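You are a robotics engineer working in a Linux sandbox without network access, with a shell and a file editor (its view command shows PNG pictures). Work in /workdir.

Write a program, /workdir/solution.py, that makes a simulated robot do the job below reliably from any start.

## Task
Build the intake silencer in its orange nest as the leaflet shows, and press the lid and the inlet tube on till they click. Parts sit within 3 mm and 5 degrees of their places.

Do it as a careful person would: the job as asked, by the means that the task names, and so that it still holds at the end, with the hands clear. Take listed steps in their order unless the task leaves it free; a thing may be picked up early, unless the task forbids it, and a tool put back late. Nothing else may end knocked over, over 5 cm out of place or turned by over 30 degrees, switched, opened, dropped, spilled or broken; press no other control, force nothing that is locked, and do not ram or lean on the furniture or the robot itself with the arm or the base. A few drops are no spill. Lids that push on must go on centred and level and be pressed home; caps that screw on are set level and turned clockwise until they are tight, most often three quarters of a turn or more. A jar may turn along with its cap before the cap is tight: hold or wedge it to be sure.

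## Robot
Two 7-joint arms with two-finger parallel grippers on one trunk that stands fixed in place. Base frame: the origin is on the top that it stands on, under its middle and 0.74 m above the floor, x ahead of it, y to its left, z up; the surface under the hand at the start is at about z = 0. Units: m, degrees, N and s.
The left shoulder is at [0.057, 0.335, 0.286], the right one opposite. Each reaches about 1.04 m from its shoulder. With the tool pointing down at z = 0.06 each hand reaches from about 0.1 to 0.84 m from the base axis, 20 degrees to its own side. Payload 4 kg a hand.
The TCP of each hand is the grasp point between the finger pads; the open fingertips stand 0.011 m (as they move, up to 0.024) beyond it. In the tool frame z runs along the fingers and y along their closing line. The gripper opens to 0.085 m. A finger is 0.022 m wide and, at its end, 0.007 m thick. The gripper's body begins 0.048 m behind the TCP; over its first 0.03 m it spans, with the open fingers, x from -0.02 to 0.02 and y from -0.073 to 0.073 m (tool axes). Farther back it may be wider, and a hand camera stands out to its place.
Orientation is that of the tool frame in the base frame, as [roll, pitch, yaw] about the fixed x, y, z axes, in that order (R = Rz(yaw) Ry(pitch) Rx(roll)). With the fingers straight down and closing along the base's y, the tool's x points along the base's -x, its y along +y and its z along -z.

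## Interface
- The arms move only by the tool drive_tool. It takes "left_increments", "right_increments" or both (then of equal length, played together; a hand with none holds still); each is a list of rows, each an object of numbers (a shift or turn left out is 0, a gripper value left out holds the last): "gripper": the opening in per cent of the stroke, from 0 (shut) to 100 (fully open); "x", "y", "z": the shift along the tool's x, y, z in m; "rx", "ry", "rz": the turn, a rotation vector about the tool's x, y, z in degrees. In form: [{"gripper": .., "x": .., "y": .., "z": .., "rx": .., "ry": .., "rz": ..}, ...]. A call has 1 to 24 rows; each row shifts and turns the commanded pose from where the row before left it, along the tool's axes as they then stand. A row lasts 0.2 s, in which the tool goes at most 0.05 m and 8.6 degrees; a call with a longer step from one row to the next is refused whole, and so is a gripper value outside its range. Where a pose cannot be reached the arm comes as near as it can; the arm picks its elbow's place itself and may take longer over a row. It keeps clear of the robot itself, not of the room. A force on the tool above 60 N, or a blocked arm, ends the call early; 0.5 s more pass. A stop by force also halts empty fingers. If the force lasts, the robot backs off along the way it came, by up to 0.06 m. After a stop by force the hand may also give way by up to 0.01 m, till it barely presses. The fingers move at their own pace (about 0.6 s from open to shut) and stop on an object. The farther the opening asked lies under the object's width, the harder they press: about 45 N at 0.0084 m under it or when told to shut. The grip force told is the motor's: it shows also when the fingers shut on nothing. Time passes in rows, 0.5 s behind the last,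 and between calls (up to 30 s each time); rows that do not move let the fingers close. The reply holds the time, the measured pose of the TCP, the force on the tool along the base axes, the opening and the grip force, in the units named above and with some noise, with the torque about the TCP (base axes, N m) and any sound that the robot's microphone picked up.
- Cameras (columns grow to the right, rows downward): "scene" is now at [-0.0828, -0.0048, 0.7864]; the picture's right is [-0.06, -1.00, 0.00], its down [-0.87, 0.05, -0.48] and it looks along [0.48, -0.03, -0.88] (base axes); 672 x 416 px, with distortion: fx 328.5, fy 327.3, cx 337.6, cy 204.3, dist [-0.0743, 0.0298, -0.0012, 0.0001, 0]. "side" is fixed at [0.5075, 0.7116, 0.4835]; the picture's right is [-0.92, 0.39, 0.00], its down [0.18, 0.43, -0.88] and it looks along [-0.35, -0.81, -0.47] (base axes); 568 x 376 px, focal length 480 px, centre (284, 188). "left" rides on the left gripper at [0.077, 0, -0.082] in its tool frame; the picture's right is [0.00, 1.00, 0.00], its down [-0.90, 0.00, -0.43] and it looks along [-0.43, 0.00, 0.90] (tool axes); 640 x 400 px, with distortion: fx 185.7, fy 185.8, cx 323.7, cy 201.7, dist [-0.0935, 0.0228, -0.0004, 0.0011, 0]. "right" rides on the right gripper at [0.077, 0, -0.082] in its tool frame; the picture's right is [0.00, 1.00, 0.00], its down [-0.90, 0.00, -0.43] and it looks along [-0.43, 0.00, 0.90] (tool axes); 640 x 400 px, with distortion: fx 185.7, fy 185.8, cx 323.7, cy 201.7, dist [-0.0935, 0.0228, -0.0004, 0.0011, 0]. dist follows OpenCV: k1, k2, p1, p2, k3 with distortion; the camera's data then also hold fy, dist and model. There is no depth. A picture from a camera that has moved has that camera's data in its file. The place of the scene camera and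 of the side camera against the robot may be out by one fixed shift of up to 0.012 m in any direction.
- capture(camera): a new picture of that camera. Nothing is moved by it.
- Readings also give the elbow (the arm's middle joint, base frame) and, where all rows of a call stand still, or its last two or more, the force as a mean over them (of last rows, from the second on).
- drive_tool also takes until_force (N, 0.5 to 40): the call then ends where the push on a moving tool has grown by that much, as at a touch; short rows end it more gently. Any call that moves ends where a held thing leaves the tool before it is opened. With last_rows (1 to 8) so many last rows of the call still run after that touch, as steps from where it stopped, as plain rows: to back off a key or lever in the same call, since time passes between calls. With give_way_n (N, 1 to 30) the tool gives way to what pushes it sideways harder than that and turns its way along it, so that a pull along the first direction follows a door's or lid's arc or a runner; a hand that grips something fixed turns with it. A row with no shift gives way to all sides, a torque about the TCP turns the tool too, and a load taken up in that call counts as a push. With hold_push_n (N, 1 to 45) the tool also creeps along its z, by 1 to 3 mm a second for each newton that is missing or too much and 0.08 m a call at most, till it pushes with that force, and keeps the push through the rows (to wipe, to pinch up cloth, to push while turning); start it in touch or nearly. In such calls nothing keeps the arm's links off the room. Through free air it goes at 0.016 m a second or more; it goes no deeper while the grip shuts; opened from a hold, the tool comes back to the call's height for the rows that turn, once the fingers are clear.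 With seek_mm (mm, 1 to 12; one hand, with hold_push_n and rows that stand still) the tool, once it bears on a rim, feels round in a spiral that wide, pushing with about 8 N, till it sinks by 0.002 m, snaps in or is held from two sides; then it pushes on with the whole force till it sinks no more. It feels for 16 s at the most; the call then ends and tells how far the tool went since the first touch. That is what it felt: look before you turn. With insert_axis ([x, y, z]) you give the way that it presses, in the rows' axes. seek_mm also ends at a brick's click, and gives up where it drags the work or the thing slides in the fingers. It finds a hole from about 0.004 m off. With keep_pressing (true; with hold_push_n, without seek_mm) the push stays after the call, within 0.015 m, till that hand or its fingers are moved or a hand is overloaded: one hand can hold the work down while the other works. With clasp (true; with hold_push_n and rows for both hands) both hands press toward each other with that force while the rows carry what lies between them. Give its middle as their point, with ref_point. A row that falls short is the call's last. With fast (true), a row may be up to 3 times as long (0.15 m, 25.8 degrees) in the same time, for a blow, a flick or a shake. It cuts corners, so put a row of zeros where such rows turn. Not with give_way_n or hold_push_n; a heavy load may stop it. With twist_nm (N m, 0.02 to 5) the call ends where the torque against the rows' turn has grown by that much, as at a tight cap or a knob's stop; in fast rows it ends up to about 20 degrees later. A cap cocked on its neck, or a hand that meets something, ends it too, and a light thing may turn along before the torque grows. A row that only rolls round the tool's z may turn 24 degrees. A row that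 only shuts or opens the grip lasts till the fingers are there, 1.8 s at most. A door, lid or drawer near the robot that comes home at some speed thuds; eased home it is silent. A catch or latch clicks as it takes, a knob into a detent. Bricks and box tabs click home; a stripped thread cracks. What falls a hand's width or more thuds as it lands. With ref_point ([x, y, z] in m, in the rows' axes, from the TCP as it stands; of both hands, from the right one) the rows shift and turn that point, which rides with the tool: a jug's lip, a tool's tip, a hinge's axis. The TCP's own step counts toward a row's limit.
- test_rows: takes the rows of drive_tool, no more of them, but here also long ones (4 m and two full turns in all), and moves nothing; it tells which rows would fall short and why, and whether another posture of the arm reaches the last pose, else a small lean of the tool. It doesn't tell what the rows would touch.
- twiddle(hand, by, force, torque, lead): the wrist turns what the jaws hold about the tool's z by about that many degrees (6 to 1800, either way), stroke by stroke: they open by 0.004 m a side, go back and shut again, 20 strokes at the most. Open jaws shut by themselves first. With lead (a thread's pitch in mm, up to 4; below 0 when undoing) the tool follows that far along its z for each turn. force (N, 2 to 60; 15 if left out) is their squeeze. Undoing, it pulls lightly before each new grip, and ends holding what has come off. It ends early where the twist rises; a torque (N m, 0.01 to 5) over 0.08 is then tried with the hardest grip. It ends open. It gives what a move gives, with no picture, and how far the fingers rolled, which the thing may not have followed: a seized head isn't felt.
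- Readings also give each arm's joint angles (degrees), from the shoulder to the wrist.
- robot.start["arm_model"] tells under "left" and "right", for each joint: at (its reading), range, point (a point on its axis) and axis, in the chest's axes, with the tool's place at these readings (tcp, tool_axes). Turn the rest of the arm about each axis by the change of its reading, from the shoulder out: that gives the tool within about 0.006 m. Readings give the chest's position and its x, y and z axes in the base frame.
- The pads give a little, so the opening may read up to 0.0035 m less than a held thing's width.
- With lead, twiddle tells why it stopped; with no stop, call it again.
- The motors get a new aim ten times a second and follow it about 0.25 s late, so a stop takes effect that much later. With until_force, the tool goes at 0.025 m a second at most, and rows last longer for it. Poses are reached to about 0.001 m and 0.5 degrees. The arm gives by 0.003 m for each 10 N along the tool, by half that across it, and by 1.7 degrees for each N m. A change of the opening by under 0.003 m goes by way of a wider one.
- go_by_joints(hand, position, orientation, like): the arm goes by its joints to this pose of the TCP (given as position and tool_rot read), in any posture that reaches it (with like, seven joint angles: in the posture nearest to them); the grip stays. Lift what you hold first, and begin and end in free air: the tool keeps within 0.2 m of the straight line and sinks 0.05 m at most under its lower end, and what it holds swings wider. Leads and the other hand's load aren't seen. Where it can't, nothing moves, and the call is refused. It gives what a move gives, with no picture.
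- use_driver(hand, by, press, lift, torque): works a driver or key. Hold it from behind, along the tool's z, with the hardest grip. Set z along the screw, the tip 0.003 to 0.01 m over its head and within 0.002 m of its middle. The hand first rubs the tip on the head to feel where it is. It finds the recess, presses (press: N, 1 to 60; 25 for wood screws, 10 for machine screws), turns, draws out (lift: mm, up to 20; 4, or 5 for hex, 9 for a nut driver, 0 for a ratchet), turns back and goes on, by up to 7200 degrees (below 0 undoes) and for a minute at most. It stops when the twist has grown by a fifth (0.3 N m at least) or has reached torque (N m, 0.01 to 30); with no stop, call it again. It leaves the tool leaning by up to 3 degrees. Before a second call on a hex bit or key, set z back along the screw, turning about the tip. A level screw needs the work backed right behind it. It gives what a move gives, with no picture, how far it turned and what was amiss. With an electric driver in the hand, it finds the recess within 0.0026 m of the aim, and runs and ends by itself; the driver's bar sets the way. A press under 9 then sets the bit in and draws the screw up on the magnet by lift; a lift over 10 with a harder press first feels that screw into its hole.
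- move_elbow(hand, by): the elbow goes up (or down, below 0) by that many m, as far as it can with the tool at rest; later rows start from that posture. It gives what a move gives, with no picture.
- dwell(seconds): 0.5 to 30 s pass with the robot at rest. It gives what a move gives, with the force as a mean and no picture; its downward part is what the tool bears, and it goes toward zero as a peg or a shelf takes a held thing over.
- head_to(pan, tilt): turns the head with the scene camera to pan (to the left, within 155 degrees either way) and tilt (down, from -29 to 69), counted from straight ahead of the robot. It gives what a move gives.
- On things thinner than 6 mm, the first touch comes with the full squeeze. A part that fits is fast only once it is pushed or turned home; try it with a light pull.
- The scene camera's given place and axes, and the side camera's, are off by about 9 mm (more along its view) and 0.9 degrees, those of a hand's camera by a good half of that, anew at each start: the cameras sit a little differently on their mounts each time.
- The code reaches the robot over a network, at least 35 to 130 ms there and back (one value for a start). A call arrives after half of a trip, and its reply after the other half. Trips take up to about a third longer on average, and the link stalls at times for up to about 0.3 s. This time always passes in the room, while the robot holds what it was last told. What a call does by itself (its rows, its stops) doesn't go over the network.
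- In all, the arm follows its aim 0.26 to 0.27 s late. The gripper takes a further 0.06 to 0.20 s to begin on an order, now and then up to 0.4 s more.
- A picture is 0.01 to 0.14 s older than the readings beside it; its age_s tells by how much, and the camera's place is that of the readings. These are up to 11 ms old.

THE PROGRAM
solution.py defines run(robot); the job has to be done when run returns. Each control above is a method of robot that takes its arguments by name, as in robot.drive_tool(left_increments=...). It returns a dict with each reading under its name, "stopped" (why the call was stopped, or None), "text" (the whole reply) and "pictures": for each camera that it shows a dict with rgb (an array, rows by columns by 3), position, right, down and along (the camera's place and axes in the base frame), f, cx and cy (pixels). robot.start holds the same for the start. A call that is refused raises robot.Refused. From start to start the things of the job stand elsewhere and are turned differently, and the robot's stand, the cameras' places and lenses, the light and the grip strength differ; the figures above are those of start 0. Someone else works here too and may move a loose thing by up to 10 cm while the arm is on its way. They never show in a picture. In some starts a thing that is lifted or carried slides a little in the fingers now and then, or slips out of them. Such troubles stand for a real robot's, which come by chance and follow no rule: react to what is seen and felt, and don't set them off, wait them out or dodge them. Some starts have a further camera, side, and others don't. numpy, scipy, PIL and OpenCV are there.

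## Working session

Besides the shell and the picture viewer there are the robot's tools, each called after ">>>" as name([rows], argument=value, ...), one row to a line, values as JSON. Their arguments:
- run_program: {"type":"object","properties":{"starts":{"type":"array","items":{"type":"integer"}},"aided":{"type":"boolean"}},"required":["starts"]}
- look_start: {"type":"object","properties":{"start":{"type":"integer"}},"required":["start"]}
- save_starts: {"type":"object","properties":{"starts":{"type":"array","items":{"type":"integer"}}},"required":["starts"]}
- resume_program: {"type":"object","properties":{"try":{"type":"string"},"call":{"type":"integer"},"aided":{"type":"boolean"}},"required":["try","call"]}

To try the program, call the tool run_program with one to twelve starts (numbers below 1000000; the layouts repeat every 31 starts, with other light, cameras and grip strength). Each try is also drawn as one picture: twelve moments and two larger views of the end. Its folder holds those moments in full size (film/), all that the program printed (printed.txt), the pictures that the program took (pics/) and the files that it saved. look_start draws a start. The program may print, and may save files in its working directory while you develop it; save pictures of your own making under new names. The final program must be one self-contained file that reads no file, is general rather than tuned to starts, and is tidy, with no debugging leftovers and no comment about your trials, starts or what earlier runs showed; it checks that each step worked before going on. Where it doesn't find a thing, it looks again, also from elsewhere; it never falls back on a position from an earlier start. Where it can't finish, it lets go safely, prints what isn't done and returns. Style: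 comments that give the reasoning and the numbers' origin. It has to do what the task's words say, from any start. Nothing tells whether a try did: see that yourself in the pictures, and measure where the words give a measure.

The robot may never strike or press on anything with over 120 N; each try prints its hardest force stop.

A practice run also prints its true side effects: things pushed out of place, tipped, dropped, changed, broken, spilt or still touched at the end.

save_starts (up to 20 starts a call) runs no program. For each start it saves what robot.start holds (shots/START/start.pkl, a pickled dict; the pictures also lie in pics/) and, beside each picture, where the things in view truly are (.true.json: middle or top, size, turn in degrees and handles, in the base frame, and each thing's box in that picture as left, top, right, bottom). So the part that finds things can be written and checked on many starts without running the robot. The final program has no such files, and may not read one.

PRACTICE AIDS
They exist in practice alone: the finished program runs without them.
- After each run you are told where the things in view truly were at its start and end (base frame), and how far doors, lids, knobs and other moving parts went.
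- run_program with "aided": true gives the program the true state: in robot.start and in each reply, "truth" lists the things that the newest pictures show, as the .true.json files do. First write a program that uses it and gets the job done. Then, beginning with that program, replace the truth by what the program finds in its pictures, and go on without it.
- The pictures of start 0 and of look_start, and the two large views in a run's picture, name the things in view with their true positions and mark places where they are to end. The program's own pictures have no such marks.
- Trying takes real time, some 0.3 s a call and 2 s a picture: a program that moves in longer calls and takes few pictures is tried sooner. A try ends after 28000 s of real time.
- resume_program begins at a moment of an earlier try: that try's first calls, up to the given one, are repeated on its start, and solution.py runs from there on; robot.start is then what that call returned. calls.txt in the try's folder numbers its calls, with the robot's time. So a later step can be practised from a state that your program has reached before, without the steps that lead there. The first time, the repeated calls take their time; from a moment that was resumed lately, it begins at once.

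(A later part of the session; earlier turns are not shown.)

```bash
cd /workdir; ls runs | tail -30; cat dev/build.sh; cut -c1-200 runs/023_start179/printed.txt | grep -v '^ *$' | head -150
```

```text
021_start76
021_start77
021_start78
021_start80
021_start89
021_start91
022_start136
022_start137
022_start138
022_start139
022_start140
022_start141
022_start142
022_start143
022_start144
022_start145
022_start146
022_start147
023_start148
023_start149
023_start150
023_start151
023_start152
023_start153
023_start154
023_start163
023_start178
023_start179
023_start180
023_start181
#!/bin/bash
cd /workdir; cat src/[a-y]_*.py > solution.py
[ "$1" = final ] || cat dev/hooks.py >> solution.py
python3 -m py_compile solution.py && wc -l solution.py; rm -rf __pycache__
#6 head tube at [126.0, -63.0, 23.0] tilt 0 s0.80; bowl at [336.0, 257.0, 12.0] tilt 0 s0.79; element at [332.0, -39.0, 15.0] tilt 0 s0.79; lid at [46.0, -107.0, 18.0] tilt 0 s0.74; core at [-4.0, 47.
#19 identify None [220.0, -50.0, 0.0] | element at [318.0, -44.0, 15.0] tilt 0 s0.85; core at [231.0, -51.0, 28.0] tilt 0 s0.84; tube at [112.0, -68.0, 23.0] tilt 0 s0.62
#19 calibrated right [-1.0, 4.8, -2.3] [-0.27, -0.25, -0.01] nest [220.41, -49.62] -0.0 board [270.6, -240.9]
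#34 identify None [220.0, -51.0, 0.0] | element at [317.0, -45.0, 15.0] tilt 0 s0.76; core at [231.0, -51.0, 28.0] tilt 0 s0.70; tube at [112.0, -69.0, 23.0] tilt 0 s0.55
#34 calibrated left [0.2, 0.8, -6.8] [0.54, -0.0, 0.04] nest [220.35, -50.57] -0.1 board [270.6, -240.9]
#41 identify core [231.0, -51.0, 28.0] | element at [317.0, -45.0, 15.0] tilt 0 s0.77; core at [231.0, -51.0, 28.0] tilt 0 s0.71; tube at [112.0, -68.0, 23.0] tilt 0 s0.61
#42 PICK left core at [231.0, -51.0, 28.0] tilt 0 yaw/lean [60.0, 0.0] REST 20.0
#44 hover s0.77 [-0.3, -0.3, 0.0]
   #49 t125.5 ('until_force', 3) [315.3, 113.7, 45.5] excess -14.1 F [-1.1, 0.0, -0.7] gap 15.7 touch
#58 identify bowl [322.0, 252.0, 12.0] | bowl at [253.0, 181.0, 12.0] tilt 0 s0.60
#64 identify bowl [253.0, 181.0, 12.0] | core at [316.0, 113.0, 18.0] tilt 0 s0.85; bowl at [254.0, 181.0, 12.0] tilt 0 s0.63
#65 PICK left bowl at [254.0, 181.0, 12.0] tilt 0 yaw/lean [105.0, -10.0] seat 20.0
#67 hover s0.62 [-0.7, 1.1, 0.0]
#72 grip bowl gap 56.1 slide 0.0
   #73 t167.6 ('until_force', 4) [220.5, -52.5, 42.6] excess -0.3 F [-0.6, -0.1, 0.3] gap 56.1 touch
#81 confirm flat bowl at [221.0, -50.0, 22.0] tilt 0 off home [0.3, 0.4, 0.0] s0.60
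#81 confirm free bowl at [220.0, -50.0, 22.0] tilt 3 off home [0.1, 0.3, -0.2] s0.62
the bowl is seated
#88 identify core [316.0, 113.0, 18.0] | core at [316.0, 113.0, 18.0] tilt 0 s0.80
#89 PICK left core at [316.0, 113.0, 18.0] tilt 0 yaw/lean [135.0, 0.0] seat 20.0
#91 hover s0.75 [0.3, 0.1, 0.0]
#96 grip core gap 15.6 slide 0.0
   #97 t201.9 ('until_force', 4) [220.1, -50.6, 59.4] excess 0.2 F [0.0, 0.5, 0.7] gap 15.6 touch
#105 confirm flat core at [220.0, -50.0, 32.0] tilt 0 off home [-0.4, 0.1, 0.0] s0.65
#105 confirm free core at [221.0, -52.0, 36.0] tilt 2 off home [0.2, -1.6, 3.6] s0.72
trouble: the core does not sit true
#113 identify core [220.0, -51.0, 32.0] | element at [317.0, -45.0, 15.0] tilt 0 s0.71; core at [220.0, -51.0, 32.0] tilt 0 s0.67; tube at [113.0, -69.0, 23.0] tilt 0 s0.57
#114 PICK left core at [220.0, -51.0, 32.0] tilt 0 yaw/lean [105.0, 0.0] seat 20.0
#116 hover s0.71 [0.5, 0.5, 0.0]
#121 grip core gap 15.6 slide -2.3
   #122 t264.5 ('until_force', 4) [221.0, -50.6, 59.2] excess -2.2 F [0.2, 0.6, 0.1] gap 15.6 touch
#130 confirm flat core at [221.0, -50.0, 32.0] tilt 0 off home [0.2, 0.5, 0.0] s0.61
#130 confirm free core at [221.0, -52.0, 36.0] tilt 2 off home [0.3, -1.5, 3.8] s0.68
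trouble: the core does not sit true
#138 identify core [221.0, -51.0, 30.0] | element at [317.0, -45.0, 15.0] tilt 0 s0.75; core at [221.0, -52.0, 35.0] tilt 2 s0.68; tube at [113.0, -69.0, 23.0] tilt 0 s0.57
#139 PICK left core at [221.0, -52.0, 35.0] tilt 2 yaw/lean [90.0, 0.0] seat 20.0
#141 hover s0.72 [-0.5, -0.7, 0.0]
#146 grip core gap 15.9 slide -3.1
   #147 t327.4 ('until_force', 4) [220.8, -49.7, 62.8] excess 0.3 F [0.0, 0.6, 0.6] gap 15.9 touch
#155 confirm flat core at [221.0, -50.0, 32.0] tilt 0 off home [0.6, 0.7, 0.0] s0.61
#155 confirm free core at [220.0, -50.0, 36.0] tilt 1 off home [-0.7, 0.4, 3.6] s0.68
trouble: the core does not sit true
#163 identify core [221.0, -50.0, 32.0] | element at [317.0, -45.0, 15.0] tilt 0 s0.73; core at [221.0, -51.0, 35.0] tilt 2 s0.68; tube at [111.0, -69.0, 23.0] tilt 0 s0.55
#164 PICK left core at [221.0, -51.0, 35.0] tilt 2 yaw/lean [90.0, 0.0] seat 20.0
#166 hover s0.66 [-0.6, -0.6, 0.0]
#171 grip core gap 16.2 slide -4.0
   #172 t390.4 ('until_force', 4) [219.9, -50.3, 62.2] excess -0.8 F [0.6, -0.6, 0.4] gap 16.2 touch
#180 confirm flat core at [221.0, -50.0, 32.0] tilt 0 off home [0.6, 0.7, 0.0] s0.64
#180 confirm free core at [219.0, -50.0, 35.0] tilt 2 off home [-1.2, 0.6, 3.3] s0.69
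trouble: the core does not sit true
#188 identify core [220.0, -50.0, 31.0] | element at [317.0, -45.0, 15.0] tilt 0 s0.72; core at [220.0, -50.0, 35.0] tilt 2 s0.68; tube at [112.0, -69.0, 23.0] tilt 0 s0.59
#189 PICK left core at [220.0, -50.0, 35.0] tilt 2 yaw/lean [90.0, 0.0] seat 20.0
#191 hover s0.62 [-0.5, -0.8, 0.0]
#196 grip core gap 16.0 slide -3.3
   #197 t453.7 ('until_force', 4) [220.8, -52.3, 62.9] excess 0.3 F [0.3, 0.6, 0.8] gap 16.0 touch
#205 confirm flat core at [220.0, -50.0, 32.0] tilt 0 off home [-0.5, 0.4, 0.0] s0.63
#205 confirm free core at [220.0, -51.0, 36.0] tilt 1 off home [-0.5, -0.8, 3.9] s0.68
trouble: the core does not sit true
#213 identify core [221.0, -52.0, 32.0] | element at [318.0, -45.0, 15.0] tilt 0 s0.71; core at [221.0, -51.0, 35.0] tilt 2 s0.66; tube at [113.0, -69.0, 23.0] tilt 0 s0.54
#214 PICK left core at [221.0, -51.0, 35.0] tilt 2 yaw/lean [90.0, 0.0] seat 20.0
#216 hover s0.66 [-0.5, -0.3, 0.0]
#221 grip core gap 16.2 slide -4.1
   #222 t517.1 ('until_force', 4) [220.0, -50.5, 62.4] excess -0.8 F [0.4, 1.0, 1.0] gap 16.2 touch
#230 confirm flat core at [221.0, -50.0, 32.0] tilt 0 off home [0.4, 1.1, 0.0] s0.62
#230 confirm free core at [219.0, -50.0, 36.0] tilt 2 off home [-1.3, 0.7, 3.5] s0.70
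trouble: the core does not sit true
#238 identify core [220.0, -50.0, 31.0] | element at [317.0, -45.0, 15.0] tilt 0 s0.71; core at [219.0, -49.0, 32.0] tilt 0 s0.67; tube at [112.0, -69.0, 23.0] tilt 0 s0.53
#239 PICK left core at [219.0, -49.0, 32.0] tilt 0 yaw/lean [105.0, 0.0] seat 20.0
#241 hover s0.63 [0.7, -0.7, 0.0]
#246 grip core gap 15.7 slide -2.2
   #247 t579.7 ('until_force', 4) [220.5, -51.3, 59.2] excess -2.1 F [-0.1, 0.6, 1.0] gap 15.7 touch
#255 confirm flat core at [220.0, -51.0, 32.0] tilt 0 off home [-0.0, -0.4, 0.0] s0.68
#255 confirm free core at [221.0, -52.0, 36.0] tilt 1 off home [0.4, -1.9, 3.5] s0.69
trouble: the core does not sit true
#263 identify core [221.0, -51.0, 30.0] | element at [317.0, -45.0, 15.0] tilt 0 s0.74; core at [220.0, -51.0, 32.0] tilt 0 s0.66; tube at [112.0, -69.0, 23.0] tilt 0 s0.57
#264 PICK left core at [220.0, -51.0, 32.0] tilt 0 yaw/lean [105.0, 0.0] seat 20.0
#266 hover s0.69 [0.4, -0.3, 0.0]
#271 grip core gap 15.8 slide -2.1
   #272 t642.2 ('until_force', 4) [221.2, -51.2, 59.9] excess -2.0 F [-0.1, 1.0, 0.7] gap 15.8 touch
#280 confirm flat core at [221.0, -51.0, 32.0] tilt 0 off home [0.3, -0.2, 0.0] s0.65
#280 confirm free core at [221.0, -52.0, 35.0] tilt 1 off home [0.8, -1.8, 3.3] s0.70
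trouble: the core does not sit true
#288 identify core [221.0, -51.0, 30.0] | element at [318.0, -45.0, 15.0] tilt 0 s0.73; core at [221.0, -51.0, 32.0] tilt 0 s0.67; tube at [113.0, -69.0, 23.0] tilt 0 s0.55
#289 PICK left core at [221.0, -51.0, 32.0] tilt 0 yaw/lean [105.0, 0.0] seat 20.0
#291 hover s0.75 [-0.2, -0.5, 0.0]
#296 grip core gap 15.4 slide -2.7
#305 confirm flat core at [220.0, -50.0, 32.0] tilt 0 off home [-0.3, 0.5, 0.0] s0.61
#305 confirm free core at [220.0, -52.0, 34.0] tilt 2 off home [-0.3, -1.1, 2.5] s0.65
#305 confirm flat bowl at [221.0, -51.0, 22.0] tilt 0 off home [0.5, -0.5, 0.0] s0.47
the core is seated
#312 identify element [318.0, -45.0, 15.0] | element at [318.0, -45.0, 15.0] tilt 0 s0.78
#313 PICK left element at [318.0, -45.0, 15.0] tilt 0 yaw/lean [120.0, 0.0] seat 20.0
#315 hover s0.78 [-0.6, 0.6, 0.0]
#320 grip element gap 41.3 slide 0.0
   #322 t741.5 ('until_force', 4) [219.3, -50.6, 57.6] excess -0.6 F [-0.5, -0.2, 0.5] gap 41.3 touch
#330 confirm flat element at [220.0, -50.0, 29.0] tilt 0 off home [0.0, 0.2, 0.0] s0.52
#330 confirm free element at [220.0, -51.0, 32.0] tilt 4 off home [-0.1, -0.1, 2.9] s0.61
trouble: the element does not sit true
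#338 identify element [220.0, -51.0, 29.0] | element at [220.0, -51.0, 29.0] tilt 0 s0.62; tube at [112.0, -69.0, 23.0] tilt 0 s0.56
#339 PICK left element at [220.0, -51.0, 29.0] tilt 0 yaw/lean [120.0, 0.0] seat 20.0
#341 hover s0.60 [0.2, -0.2, 0.0]
#346 grip element gap 41.5 slide 0.0
   #348 t806.9 ('until_force', 4) [220.7, -50.8, 58.5] excess -0.2 F [1.3, 0.6, -0.2] gap 41.5 touch
#356 confirm flat element at [221.0, -51.0, 29.0] tilt 0 off home [0.2, 0.0, 0.0] s0.54
#356 confirm free element at [221.0, -50.0, 30.0] tilt 4 off home [0.8, 0.4, 0.9] s0.65
#356 confirm flat core at [220.0, -51.0, 32.0] tilt 0 off home [-0.7, -0.3, 0.0] s0.60
the element is seated
#363 identify lid [32.0, -112.0, 18.0] | lid at [34.0, -112.0, 18.0] tilt 0 s0.76; tube at [113.0, -69.0, 23.0] tilt 0 s0.63
#364 PICK left lid at [34.0, -112.0, 18.0] tilt 0 yaw/lean [75.0, 0.0] seat 20.0
#367 hover s0.69 [-0.3, 0.0, 0.0]
#372 grip lid gap 56.0 slide 0.0
   #373 t847.8 ('until_force', 4) [220.2, -49.7, 59.4] excess 1.2 F [0.1, 0.2, 0.3] gap 56.0 touch
   #374 t864.9 ('hold_push_n', 18) ('seek_mm', 3) [218.5, -50.0, 59.0] excess 0.8 F [2.3, -0.3, 6.5] gap 56.0 
   #375 t867.3 ('until_force', 18) [219.2, -49.8, 58.1] excess -0.1 F [0.6, 0.5, 20.1] gap 56.0  heard: snap
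   #376 t868.3 [219.2, -49.6, 58.2] excess 0.0 F [1.1, -2.1, 4.6] gap 56.0 
#384 confirm flat lid at [219.0, -50.0, 46.0] tilt 0 off home [-0.9, 0.2, 0.0] s0.73
#384 confirm free lid at [220.0, -50.0, 45.0] tilt 1 off home [-0.7, 0.5, -0.9] s0.75
the lid is seated
#391 identify tube [113.0, -69.0, 23.0] | tube at [112.0, -69.0, 23.0] tilt 0 s0.79
#392 PICK left tube at [112.0, -69.0, 23.0] tilt 0 yaw/lean [120.0, -10.0] seat 20.0
#394 hover s0.61 [-0.7, -0.8, 0.0]
#399 grip tube gap 13.0 slide 0.0
   #400 t902.6 ('until_force', 4) [221.1, -51.9, 97.2] excess 0.1 F [-0.8, -0.4, 0.3] gap 13.0 touch heard: snap
#408 confirm flat tube at [220.0, -50.0, 78.0] tilt 0 off home [-0.4, 0.5, 0.0] s0.74
#408 confirm free tube at [220.0, -50.0, 78.0] tilt 1 off home [-0.5, 0.6, -0.2] s0.75
the tube is seated
the silencer is built
END calls 410 pictures 98 cpu 535 sim [916.5]
```

```bash
cd /workdir; grep -H "trouble:\|^END" runs/02[023]_*/printed.txt | cut -c1-160; cat src/g_job.py
```

```text
runs/020_start124/printed.txt:trouble: stopped in row 9 (right hand): the held thing left the tool
runs/020_start124/printed.txt:END calls 177 pictures 42 cpu 53 sim [291.1]
runs/020_start125/printed.txt:END calls 161 pictures 39 cpu 50 sim [290.4]
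runs/020_start126/printed.txt:trouble: stopped in row 15 (left hand): the held thing left the tool
runs/020_start126/printed.txt:END calls 264 pictures 57 cpu 142 sim [497.5]
runs/020_start127/printed.txt:trouble: the bowl is no longer where it was
runs/020_start127/printed.txt:END calls 182 pictures 44 cpu 57 sim [325.1]
runs/020_start128/printed.txt:END calls 173 pictures 42 cpu 50 sim [285.7]
runs/020_start129/printed.txt:END calls 161 pictures 39 cpu 63 sim [305.4]
runs/020_start130/printed.txt:END calls 160 pictures 39 cpu 48 sim [276.3]
runs/020_start131/printed.txt:trouble: the bowl is no longer where it was
runs/020_start131/printed.txt:END calls 188 pictures 47 cpu 66 sim [313.8]
runs/020_start132/printed.txt:END calls 192 pictures 40 cpu 49 sim [338.6]
runs/020_start133/printed.txt:END calls 163 pictures 39 cpu 44 sim [280.4]
runs/020_start134/printed.txt:trouble: the element does not sit true
runs/020_start134/printed.txt:END calls 205 pictures 46 cpu 87 sim [368.4]
runs/020_start135/printed.txt:trouble: stopped in row 15 (left hand): the held thing left the tool
runs/020_start135/printed.txt:END calls 194 pictures 48 cpu 185 sim [442.5]
runs/022_start136/printed.txt:END calls 190 pictures 48 cpu 67 sim [331.2]
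runs/022_start137/printed.txt:END calls 177 pictures 44 cpu 55 sim [298.0]
runs/022_start138/printed.txt:trouble: stopped in row 18 (left hand): the held thing left the tool
runs/022_start138/printed.txt:END calls 195 pictures 46 cpu 54 sim [317.0]
runs/022_start139/printed.txt:trouble: the core does not sit true
runs/022_start139/printed.txt:trouble: stopped in row 15 (left hand): the held thing left the tool
runs/022_start139/printed.txt:trouble: stopped in row 11 (left hand): the held thing left the tool
runs/022_start139/printed.txt:END calls 229 pictures 55 cpu 133 sim [445.8]
runs/022_start140/printed.txt:END calls 175 pictures 42 cpu 56 sim [323.0]
runs/022_start141/printed.txt:END calls 162 pictures 39 cpu 55 sim [289.1]
runs/022_start142/printed.txt:trouble: the bowl is no longer where it was
runs/022_start142/printed.txt:END calls 178 pictures 44 cpu 53 sim [297.4]
runs/022_start143/printed.txt:END calls 161 pictures 39 cpu 43 sim [273.1]
runs/022_start144/printed.txt:trouble: the bowl is no longer where it was
runs/022_start144/printed.txt:trouble: stopped in row 15 (left hand): the held thing left the tool
runs/022_start144/printed.txt:END calls 201 pictures 49 cpu 57 sim [323.8]
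runs/022_start145/printed.txt:trouble: the bowl is no longer where it was
runs/022_start145/printed.txt:END calls 179 pictures 44 cpu 60 sim [303.2]
runs/022_start146/printed.txt:trouble: the bowl is no longer where it was
runs/022_start146/printed.txt:END calls 178 pictures 44 cpu 58 sim [295.6]
runs/022_start147/printed.txt:END calls 207 pictures 51 cpu 123 sim [407.5]
runs/023_start148/printed.txt:END calls 181 pictures 42 cpu 58 sim [309.6]
runs/023_start149/printed.txt:END calls 177 pictures 42 cpu 61 sim [295.7]
runs/023_start150/printed.txt:END calls 158 pictures 39 cpu 50 sim [264.2]
runs/023_start151/printed.txt:END calls 173 pictures 42 cpu 68 sim [323.4]
runs/023_start152/printed.txt:END calls 172 pictures 39 cpu 49 sim [311.5]
runs/023_start153/printed.txt:trouble: the bowl is no longer where it was
runs/023_start153/printed.txt:trouble: no way for the right arm
runs/023_start153/printed.txt:END calls 182 pictures 45 cpu 75 sim [333.5]
runs/023_start154/printed.txt:END calls 164 pictures 39 cpu 52 sim [280.6]
runs/023_start163/printed.txt:trouble: the core does not sit true
runs/023_start163/printed.txt:END calls 191 pictures 45 cpu 110 sim [385.9]
runs/023_start178/printed.txt:END calls 205 pictures 50 cpu 93 sim [366.8]
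runs/023_start179/printed.txt:trouble: the core does not sit true
runs/023_start179/printed.txt:trouble: the core does not sit true
runs/023_start179/printed.txt:trouble: the core does not sit true
runs/023_start179/printed.txt:trouble: the core does not sit true
runs/023_start179/printed.txt:trouble: the core does not sit true
runs/023_start179/printed.txt:trouble: the core does not sit true
runs/023_start179/printed.txt:trouble: the core does not sit true
runs/023_start179/printed.txt:trouble: the core does not sit true
runs/023_start179/printed.txt:trouble: the element does not sit true
runs/023_start179/printed.txt:END calls 410 pictures 98 cpu 535 sim [916.5]
runs/023_start180/printed.txt:END calls 175 pictures 42 cpu 59 sim [309.4]
runs/023_start181/printed.txt:trouble: stopped in row 11 (left hand): the held thing left the tool
runs/023_start181/printed.txt:END calls 192 pictures 46 cpu 58 sim [318.9]
# ------------------------------------------------------------------------------------- gripping

YAWS = DEG * np.arange(0, 360, 15)
SPARES = 20 * MM, 7 * MM, 4 * MM  # how much wider than a part the fingers come down, as far as there is room
RELEASE = 6 * MM  # the fingers open by this much to let go; more would touch the bowl's wall round the core
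SURE = 0.55  # a measured part is believed when more than half of its edges and colours agree

SEAT, REST, POUR = range(3)  # errands of a held part: into the nest, onto the mat, or tipped over above the mat

Plan = namedtuple('Plan', 'route width spare errand cost')
Load = namedtuple('Load', 'part grip width')  # grip is the part's state in tool axes


def poses_holding(point, local, yaw, lean):
    """Tool poses with these yaws and leans that bring a point given in tool axes to a point of the bench."""
    poses = np.c_[np.zeros((len(yaw), 3)), yaw, lean]
    poses[:, :3] = point - (tool_axes(poses) @ np.asarray(local)[..., None])[..., 0]
    return poses


def grasps(part, state, floor, by_ends):
    """Tool poses that grip a part across its axis, or a lying one by its ends, and what each costs."""
    course = np.arctan2(state.axis[1], state.axis[0])
    width, over, heights = part.width, part.over, part.grips
    leans = DEG * np.array([0, 10, -10, 20, -20, 30, -30, 45, -45, 55, 65])
    if by_ends:
        width, over, heights = part.height, 6 * MM, np.array([part.height / 2])
        choices = course + DEG * np.array([90, -90]), DEG * np.array([0, 20, -20, 40])
    elif abs(state.axis[2]) > 0.995:
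        choices = YAWS, leans
    else:  # the fingers close square to the tilt
        choices = [course, course + np.pi], leans
    yaw, lean, rank = grid(*choices, np.arange(len(heights))).T
    points = state.foot + heights[rank.astype(int), None] * state.axis
    poses = poses_holding(points, [0, 0, tip_reach(width) - over], yaw, lean)
    corner = poses[:, 2] - tip_reach(width) * np.cos(lean) - PAD_HALF_WIDTH * np.abs(np.sin(lean))
    poses[:, 2] += np.maximum(floor + 2 * MM - corner, 0)  # the pads' lowest corner stays 2 mm off the surface
    return poses, 3 * np.abs(lean) + 0.4 * rank, width


def in_hand(part, state, position, axes, by_ends):
    """A part's state in tool axes once the pads have centred and squared it."""
    middle, axis = (part.middle(state) - position) @ axes * [1, 0, 1], state.axis @ axes
    axis = unit(axis * ([0, 1, 0] if by_ends else [1, 0, 1]))
    return State(middle - axis * part.height / 2, axis)


def upright_lean(grip):
    """The lean of the tool at which the held part stands upright."""
    return np.arctan2(grip.axis[0], -grip.axis[2]) if abs(grip.axis[1]) < 0.5 else np.pi


def load_shape(part, grip):
    """Points round a held part; a thin one is widened so that nothing slips between two poses of a path."""
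    height, share_out, angle = grid([0, part.height], [0.5, 1], YAWS[::2]).T
    points = (share_out * max(part.radius, 0.014))[:, None] * heading(angle) + height[:, None] * UP
    return grip.foot + points @ axes_along(grip.axis).T, np.zeros(len(points))


# -------------------------------------------------------------------------------------- the job

class Job:
    def __init__(self, robot):
        self.robot, self.reading = robot, robot.start
        self.arms = [Arm(self, name) for name in HANDS]
        self.arm = self.bench = self.load = None  # the arm at work, what is known of the bench, what is held
        self.head_offset = np.zeros(3)
        self.last_seen = {}
        self.failed_grasps, self.laid = [], []  # tool poses and part states that were of no use, not to be repeated
        self.in_the_way = None  # a part that left no room for gripping another
        self.poured = False  # whether the core was tipped out of the bowl, and may stand on either end
        self.clicked = False  # whether the part that is being fitted has been heard to click

    def call(self, tool, **arguments):
        try:
            self.reading = getattr(self.robot, tool)(**arguments)
        except self.robot.Refused as refusal:
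            raise Upset(str(refusal)) from refusal
        sounds = ' '.join(line for line in self.reading['text'].splitlines() if line.startswith('heard'))
        self.clicked |= 'snap' in sounds or 'click' in sounds
        return self.reading['stopped']

    def other(self, arm):
        return self.arms[arm is self.arms[0]]

    def build(self):
        self.find_bench()
        for self.arm in self.arms:
            self.persist(self.park)
        self.survey(next(self.head_views()))
        first = min(self.arms, key=lambda arm: norm(arm.shoulder - self.last_seen.get(BOWL, self.bench.nest.origin)))
        for arm in (self.other(first), first):  # both now, while the ring is still empty
            self.persist(self.calibrate, arm)
        for part in PARTS[1:]:  # nothing is carried before it is known what is in the way
            if part not in self.bench.states:
                self.persist(self.locate, part)
        rounds = dict.fromkeys(PARTS, 0)
        while len(self.bench.seated) < len(PARTS):
            part = PARTS[len(self.bench.seated)]
            rounds[part] += 1
            if rounds[part] > 24:  # turning a part over takes three or four rounds, and it may fall again
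                raise Stuck(f'the {part.name} would not go in')
            try:
                self.advance(part)
            except Upset as upset:
                self.recover(upset)

    def persist(self, step, *arguments):
        for _ in range(3):
            try:
                return step(*arguments)
            except Upset as upset:
                self.recover(upset)
        raise Stuck(f'the {self.arm.name} arm could not {step.__name__}')

    def advance(self, part):
        """One round of the work on a part."""
        blocker, self.in_the_way = self.in_the_way or self.bench.blocker(part), None
        if blocker:
            self.transfer(blocker, [REST])
        elif part.snaps and self.clicked or self.transfer(part, [SEAT, REST]):
            if part.snaps and not self.clicked:
                self.push_home(part)
            self.confirm(part)

    # Moving about.

    def go(self, goals, costs, gap, drop=0.0):
        """Takes the cheapest route that model and controller both accept; gives the goal that it leads to."""
        arm = self.arm
        routes = arm.routes(goals, costs, hand_shape([arm.gap, gap]), self.bench.things(), drop)
        route = next(filter(arm.allowed, itertools.islice(routes, 12)), None)
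        if route is None:
            raise Upset(f'no way for the {arm.name} arm')
        arm.travel(route, gap)
        return route.path[-1]

    def park(self):
        """High over the leaflet and out to the arm's own side, where it hides little from the head."""
        arm = self.arm
        goals = grid([0.3, 0.36, 0.42], np.sign(arm.shoulder[1]) * np.array([0.2, 0.26, 0.32, 0.38]), [0.34],
                     DEG * np.array([150, 180, 210]), [0])
        try:
            self.go(goals, 15 * (0.38 - np.abs(goals[:, 1])) + 3 * np.abs(goals[:, 0] - 0.36), FULL_GAP)
        except Upset as upset:
            print('trouble:', upset)
            arm.unwind()
        arm.rest = arm.joints

    def make_way(self):
        if self.arm and norm(self.arm.joints - self.arm.rest) > 2 * DEG:
            self.park()

    def use(self, arm):
        if arm is not self.arm:
            self.make_way()
        self.arm = arm
        self.bench.nest = arm.nest or self.bench.nest

    def look(self, point, earlier=(), distance=0.15, turned=False, square_to=np.zeros(3)):
        """A hand picture of a point from a new direction; on request with the hand turned, or square to an axis.

        The camera looks 25 degrees off the tool's axis, toward the fingers; the point is kept near the
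        middle of the picture, where the calibration is best. The open fingers stay above any loose part.
        """
        arm = self.arm
        yaw, lean, ahead, aside, extra = grid(YAWS, DEG * np.array([-15, 0, 15, 30, 45]), DEG * np.array([5, 22]),
                                              DEG * np.array([-20, 0, 20]), [0, 0.015, 0.04, 0.1]).T
        ray = unit(np.c_[-np.tan(ahead), np.tan(aside), np.ones(len(yaw))])
        goals = poses_holding(point, arm.camera + (distance + extra)[:, None] * ray, yaw, lean)
        cameras = goals[:, :3] + tool_axes(goals) @ arm.camera
        slant = angle_between(cameras - point, UP)
        good = (slant < 45 * DEG) & (goals[:, 0] > BACK) & (goals[:, 2] > 0.075) & self.bench.open_to(cameras, point)
        costs = 20 * extra + np.abs(lean) + np.abs(aside) + 1.5 * np.abs(ahead - 22 * DEG)
        costs += 2 * np.abs(slant - 25 * DEG) + 10 * np.abs(unit(cameras - point) @ square_to)
        stack = [part.solid(self.bench.home(part)) for part in self.bench.seated]
        if stack and norm((point - self.bench.nest.origin)[:2]) > RING_BORE:
            costs += 3 * ~in_sight(cameras, np.tile(point, (len(cameras), 1)), stack)
        for view in earlier:
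            good &= angle_between(cameras - point, view.position - point) > 25 * DEG
        if turned:
            turn = np.min([np.abs(wrap(yaw - np.arctan2(-view.axes[0, 0], view.axes[1, 0]))) for view in earlier], 0)
            costs += 3 * ramp(turn, 80 * DEG, 0)
        self.go(goals[good], costs[good], FULL_GAP)
        return arm.picture()

    def look_twice(self, point, earlier=(), distance=0.15):
        first = self.look(point, earlier, distance)
        return [first, self.look(point, [first], distance)]

    # Finding things.

    def head_views(self):
        """The head's picture as it stands, and then, as long as more are asked for, with the head turned."""
        for pan, tilt in ((None, None), (30, 62), (-30, 62), (0, 45), (0, 60)):
            self.make_way()
            if pan is not None:
                self.call('head_to', pan=pan, tilt=tilt)
            view = View(self.robot.capture(camera='scene')['pictures']['scene'])
            view.position = view.position + self.head_offset
            yield view
< truncated lines 266-403 >
... hand's body may then go
            lean, height = lean + 110 * DEG, 0.06
        elif not upright:  # the part goes on its side, for another grasp
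            lean, height = (lean - np.sign(lean) * 90 * DEG) * (abs(grip.axis[1]) < 0.5), part.radius
        spots = bench.free_spots(part, self.last_seen.get(part, bench.nest.origin))[:24:3]
        rank, yaw = grid(np.arange(len(spots)), YAWS).T
        middles = spots[rank.astype(int)] + height * UP
        poses = poses_holding(middles, part.middle(grip), yaw, np.full(len(yaw), lean))
        if upright:
            return poses, 0.15 * rank
        # That next grasp leans 45 degrees over the part's top end, so the hand needs room and reach on that side.
        axes = tool_axes(poses) @ grip.axis
        hand = middles + np.linspace(0.12, WRIST_TO_TCP, 3)[:, None, None] * unit(axes + UP)
        room = clearance(bench.furniture() + [arm.column for arm in self.arms], hand).min(0)
        stretch = np.min([np.abs(norm(hand[-1] - arm.shoulder) - 0.48) for arm in self.arms], 0)
        repeats = sum((norm(middles - old.foot) < 0.05) * (axes @ old.axis > 0.8) for old in self.laid)
        return poses, 0.15 * rank + 6 * ramp(room, 0.11, 0.06) + 6 * ramp(stretch, 0.1, 0.2) + 3 * repeats

    def carries(self, arm, load, errand, start=None):
        """Routes for a held part. The real grip may be 1.5 mm off the planned one, and is granted that."""
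        bench, (part, grip, width) = self.bench, load
        top = max([RING_TOP] + [other.seat + other.height for other in bench.seated])
        drop = {SEAT: HEADROOM + top - part.seat, REST: HEADROOM + 4 * MM, POUR: 0.0}[errand]
        shape = hand_shape([width, width + RELEASE], 0.0 if start else 1.5 * MM)
        return arm.routes(*self.puts(part, grip, errand), shape, bench.things(skip=part), drop,
                          load_shape(part, grip), start, batches=4 if start else 8)

    def plan(self, arm, part, state, errands):
        """A grasp for the first of the errands that can be done, with the route to it."""
        bench = self.bench
        things = bench.things(skip=part)
        lying = abs(state.axis[2]) < 0.2
        ways = [(errand, False) for errand in errands] + [(REST, True)] * int(lying)
        for (errand, by_ends), spare in itertools.product(ways, SPARES):
            poses, costs, width = grasps(part, state, bench.floor(part.middle(state)), by_ends)
            grips = [in_hand(part, state, *frame(pose), by_ends) for pose in poses]
            for failed in self.failed_grasps:
                costs += 2 * (norm(poses[:, :3] - failed[:3]) < 4 * MM) * (norm(wrap(poses - failed)[:, 3:]) < 8 * DEG)
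            verdicts = {}  # many grasps give the same grip, and so the same prospects at the other end
            for i, grip in enumerate(grips):
                key = tuple(np.round(np.r_[grip.foot, 0.03 * grip.axis], 4))
                if key not in verdicts:
                    puts, lean = self.puts(part, grip, errand)[0][:len(YAWS)], abs(upright_lean(grip))
                    room = arm.room(puts, hand_shape([width, width + RELEASE]), [TABLE] + things).max(initial=0)
                    cost = 3 * min(lean, 2.0) + 3 * (lean > 50 * DEG) + 0.6 * ramp(room, 2 * MM, 0.5 * MM)
                    verdicts[key] = cost if room > 0.5 * MM else np.inf
                costs[i] += verdicts[key]
            good = np.flatnonzero(np.isfinite(costs))
            drop = max(0.035, (2 * part.radius if lying else part.height) + 5 * MM)
            picks = arm.routes(poses[good], costs[good], hand_shape([width, width + spare]),
                               things + [part.solid(state, -3 * MM)], drop)
            for pick in itertools.islice(picks, 10):
                load = Load(part, grips[good[pick.goal]], width)
                for carry in itertools.islice(self.carries(arm, load, errand, pick), 2):
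                    if arm is not self.arm or arm.allowed(pick, carry):
                        return Plan(pick, width, spare, errand, costs[good[pick.goal]] + 4 * (errand == REST))
        return None

    def ranked_arms(self, part, state, errands):
        """The arm at work stays at work unless the other has a clearly better grasp."""
        costs = {}
        for arm in (self.arm, self.other(self.arm)):
            plan = self.plan(arm, part, state, errands)
            costs[arm] = (plan.cost if plan else 99) + 0.7 * (arm is not self.arm)
            if costs[arm] < 0.7:
                return [arm, self.other(arm)]
        return sorted(costs, key=costs.get)

    # Handling.

    def transfer(self, part, errands):
        """Takes a part to the nest or to a better place; says whether it is now in the nest."""
        state = self.locate(part)
        if self.bench.traps(part, state):
            self.tip_out()
        elif self.pick(part, state, errands) == SEAT:
            self.insert()
            return True
        else:
            self.set_down()
        return False

    def tip_out(self):
        """Carries the bowl low over the mat, pours the core out there, and seats the bowl again."""
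        bench = self.bench
        bench.states.pop(CORE, None)
        self.use(self.ranked_arms(BOWL, bench.home(BOWL), [POUR])[0])
        self.pick(BOWL, bench.home(BOWL), [POUR])
        bench.seated.pop()
        self.poured = True
        self.last_seen[BOWL] = self.last_seen[CORE] = self.carry(REST).path[-1, :3] * [1, 1, 0.5]
        route = self.carry(POUR)
        self.arm.travel(route._replace(path=route.path[::-1], hover=route.path[RISE - 1, 2]))  # back the same way
        self.insert()
        self.confirm(BOWL)

    def pick(self, part, state, errands):
        """Grips a part for one of these errands, and gives that errand."""
        arm = self.arm
        plan = self.plan(arm, part, state, errands)
        if plan is None:
            self.in_the_way = self.bench.neighbour(part, state)
            self.use(self.other(arm))
            raise Upset(f'no grasp for the {part.name}')
        grasp = plan.route.path[-1]
        self.failed_grasps.append(grasp)  # struck off again once the part is in the fingers
        arm.travel(plan.route, plan.width + plan.spare)
        if part not in self.bench.seated:  # someone may have moved a loose part meanwhile
            find = self.bench.measure(part, [arm.picture()], state)
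            if find.score < 0.7 * SURE or norm(part.middle(find.state) - part.middle(state)) > 3 * MM:
                raise Upset(f'the {part.name} is no longer where it was')
        if arm.plumb(grasp[2], 4 * MM, grasp, until_force=6):
            raise Upset(f'a finger met something beside the {part.name}')
        arm.open_to(0)
        if abs(arm.gap - plan.width) > 4 * MM:  # the pads give by up to 3.5 mm
            arm.open_to(plan.width + plan.spare)
            raise Upset(f'the fingers did not close on the {part.name}')
        self.load = Load(part, in_hand(part, state, arm.position, arm.axes, plan.width != part.width), plan.width)
        self.bench.states.pop(part)
        self.failed_grasps.clear()
        return plan.errand

    def held_state(self):
        return State(self.arm.position + self.arm.axes @ self.load.grip.foot, self.arm.axes @ self.load.grip.axis)

    def holding(self):
        return self.load is not None and self.arm.gap > 0.7 * self.load.width  # the bowl may hang by its spigot

    def carry(self, errand):
        """Brings the held part over its place, by a route whose last pose would put it there."""
        arm = self.arm
        route = next(filter(arm.allowed, itertools.islice(self.carries(arm, self.load, errand), 12)), None)
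        if route is None:
            raise Upset(f'no way to carry the {self.load.part.name}')
        arm.travel(route, step=0.03)
        return route

    def check_grip(self):
        """Sees whether the upright part in the fingers has slid along its axis, and allows for that."""
        arm, (part, grip, _) = self.arm, self.load
        if not self.holding():
            raise Upset(f'the {part.name} has left the fingers')
        state, views = self.held_state(), [arm.picture()]
        covers, shifts = self.bench.covers(part, part.middle(state)), np.arange(-14, 9)[:, None] * MM * state.axis
        across = arm.axes[:, 1]  # one view cannot tell depth from height, but the pads hold the part sideways
        free = np.array([np.r_[3 * MM * state.axis, 0, 0, 0], np.r_[0.5 * MM * across, 0, 0, 0],
                         np.r_[0.3 * MM * np.cross(across, state.axis), 0, 0, 0], np.r_[0, 0, 0, 3 * DEG * across]])
        starts = state, State(state.foot + shifts[part.rate(views, state, shifts, covers).argmax()], state.axis)
        seen, fit = max((part.refine(views, start, covers, free, (2, 1.5, 1.5)) for start in starts),
                        key=lambda result: result[1])
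        slide = (part.middle(seen) - part.middle(state)) @ state.axis
        if fit > 0.5 and abs(slide) > 2 * MM:  # less is within the error of this measure
            self.load = self.load._replace(grip=State(grip.foot + slide * grip.axis, grip.axis))

    def excess(self):
        """How far the held part is above its seat."""
        return self.held_state().foot[2] - self.load.part.seat

    def lower(self, depth, force, step=2 * MM, over=None):
        """Goes down until it meets this force; slowly, since the arm's lag adds 4 N for each 5 mm/s."""
        self.arm.plumb(self.arm.position[2] - depth, step, over, until_force=force)

    def insert(self):
        """Lowers the part by touch. It is let go only once it is in, for on a rim it would topple."""
        arm, part = self.arm, self.load.part
        goal = self.carry(SEAT).path[-1]
        hover, self.clicked = arm.position[2], False
        for radius in (1.4 * MM, 2.6 * MM):  # the parts have about 1 mm of play
            self.check_grip()
            self.lower(self.excess() + 3 * MM, 4, over=goal)
            if part.snaps:
                self.press_in()
            else:
                self.feel_round(goal, radius)
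            if self.clicked or self.excess() < part.catch:
                return self.release()
            arm.plumb(hover, 5 * MM)
        raise Upset(f'the {part.name} stopped short of its seat')

    def feel_round(self, goal, radius):
        """Tries six places round the goal, lifting in between: dragged over a rim, the core would tip in the pads."""
        for nudge in radius * heading(YAWS[::4]):
            if self.excess() < self.load.part.catch:
                return
            self.arm.plumb(self.arm.position[2] + 3 * MM, 3 * MM)
            self.lower(self.excess() + 3 * MM, 4, over=goal + np.r_[nudge, 0, 0])

    def press_in(self):
        """Finds the catch and presses with 18 N; the pads hold some 25 N before they slip."""
        if not self.clicked:
            self.arm.seek(18)
        if not self.clicked and self.excess() < self.load.part.catch:
            self.lower(self.excess() + 8 * MM, 18, MM)

    def push_home(self, part):
        """Presses on the middle of a part with the shut fingertips, which can push harder than the pads hold."""
        top = self.bench.home(part).foot + (part.height + part.catch + 2 * MM) * UP
        goal = self.go(poses_holding(top, [0, 0, tip_reach(0)], YAWS, 0 * YAWS), 0 * YAWS, 0, drop=0.02)
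        hover = self.arm.position[2]
        self.lower(hover - goal[2] + part.catch + 4 * MM, 4, over=goal)
        if not self.clicked:
            self.lower(part.catch + 0.016, 36, MM)  # the arm gives 11 mm under that force
        self.arm.plumb(hover, 8 * MM)
        if not self.clicked:
            raise Upset(f'the {part.name} did not click')

    def set_down(self):
        goal = self.carry(REST).path[-1]
        self.lower(self.arm.position[2] - goal[2] + 4 * MM, 3, over=goal)
        self.laid.append(self.held_state())
        self.release()

    def release(self):
        """Takes the load off, opens a little and rises clear."""
        arm, (part, _, width) = self.arm, self.load
        if norm(arm.give) > 0:
            arm.drive([(arm.position, arm.aim[1])] * 2)
        self.note(part, self.held_state())
        self.load = None
        arm.open_to(width + RELEASE)
        arm.plumb(arm.position[2] + part.height + 0.01, 0.012)

    def confirm(self, part):
        """Counts a part as seated if two pictures show it well within the task's 3 mm and 5 degrees."""
        bench, home = self.bench, self.bench.home(part)
        views = self.look_twice(home.foot + part.height * UP, distance=0.14)
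        level = bench.measure(part, views, home)
        state = bench.measure(part, views, level.state, FREE).state
        if level.score < 0.8 * SURE:
            raise Upset(f'the {part.name} is not seen in the nest')
        off = part.middle(state) - part.middle(home)
        # The element's grey cap merges with the ring, which feigns a tilt; a true one would keep the lid from clicking.
        tilt = angle_between(state.axis, UP) - 3 * DEG * (part is ELEMENT)
        if norm(off[:2]) > 2.6 * MM or abs(off[2]) > 2.8 * MM or tilt > 4 * DEG:
            raise Upset(f'the {part.name} does not sit true')
        bench.states[part], self.clicked = home, False
        if part in (CORE, ELEMENT):  # the part before is still loose, and still to be seen
            before = bench.seated[-1]
            if bench.measure(before, views, bench.home(before)).score < 0.3:
                bench.states.pop(bench.seated.pop())
                raise Upset(f'the {before.name} has left the nest')
        bench.seated.append(part)
        print(f'the {part.name} is seated')

    def recover(self, upset):
        """Ends with empty fingers, clear of everything."""
        print('trouble:', upset)
        arm = self.arm
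        for step in (self.release,) if self.clicked else (self.set_down, self.put_down_here):  # never lift the stack
            try:
                if self.holding():
                    return step()
            except Upset as again:
                print('trouble:', again)
        if self.load:
            self.last_seen[self.load.part], self.load = np.r_[arm.position[:2], 0.015], None
        if arm.position[2] < 0.15:
            arm.plumb(arm.position[2] + 0.04, 0.015, until_force=20)

    def put_down_here(self):
        self.lower(self.held_state().foot[2] + self.load.part.height, 4)
        self.release()

    def withdraw(self):
        if self.load:
            self.recover(Upset(f'the {self.load.part.name} is still held'))
        self.persist(self.make_way)


def run(robot):
    job = Job(robot)
    for stage in (job.build, job.withdraw):
        try:
            stage()
        except Exception as reason:  # whatever ends the work, nothing stays in the fingers or under the hand
            print('stopped:', repr(reason))
    left = PARTS[len(job.bench.seated) if job.bench else 0:]
    print('not done: ' + ', '.join(part.name for part in left) if left else 'the silencer is built')
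```

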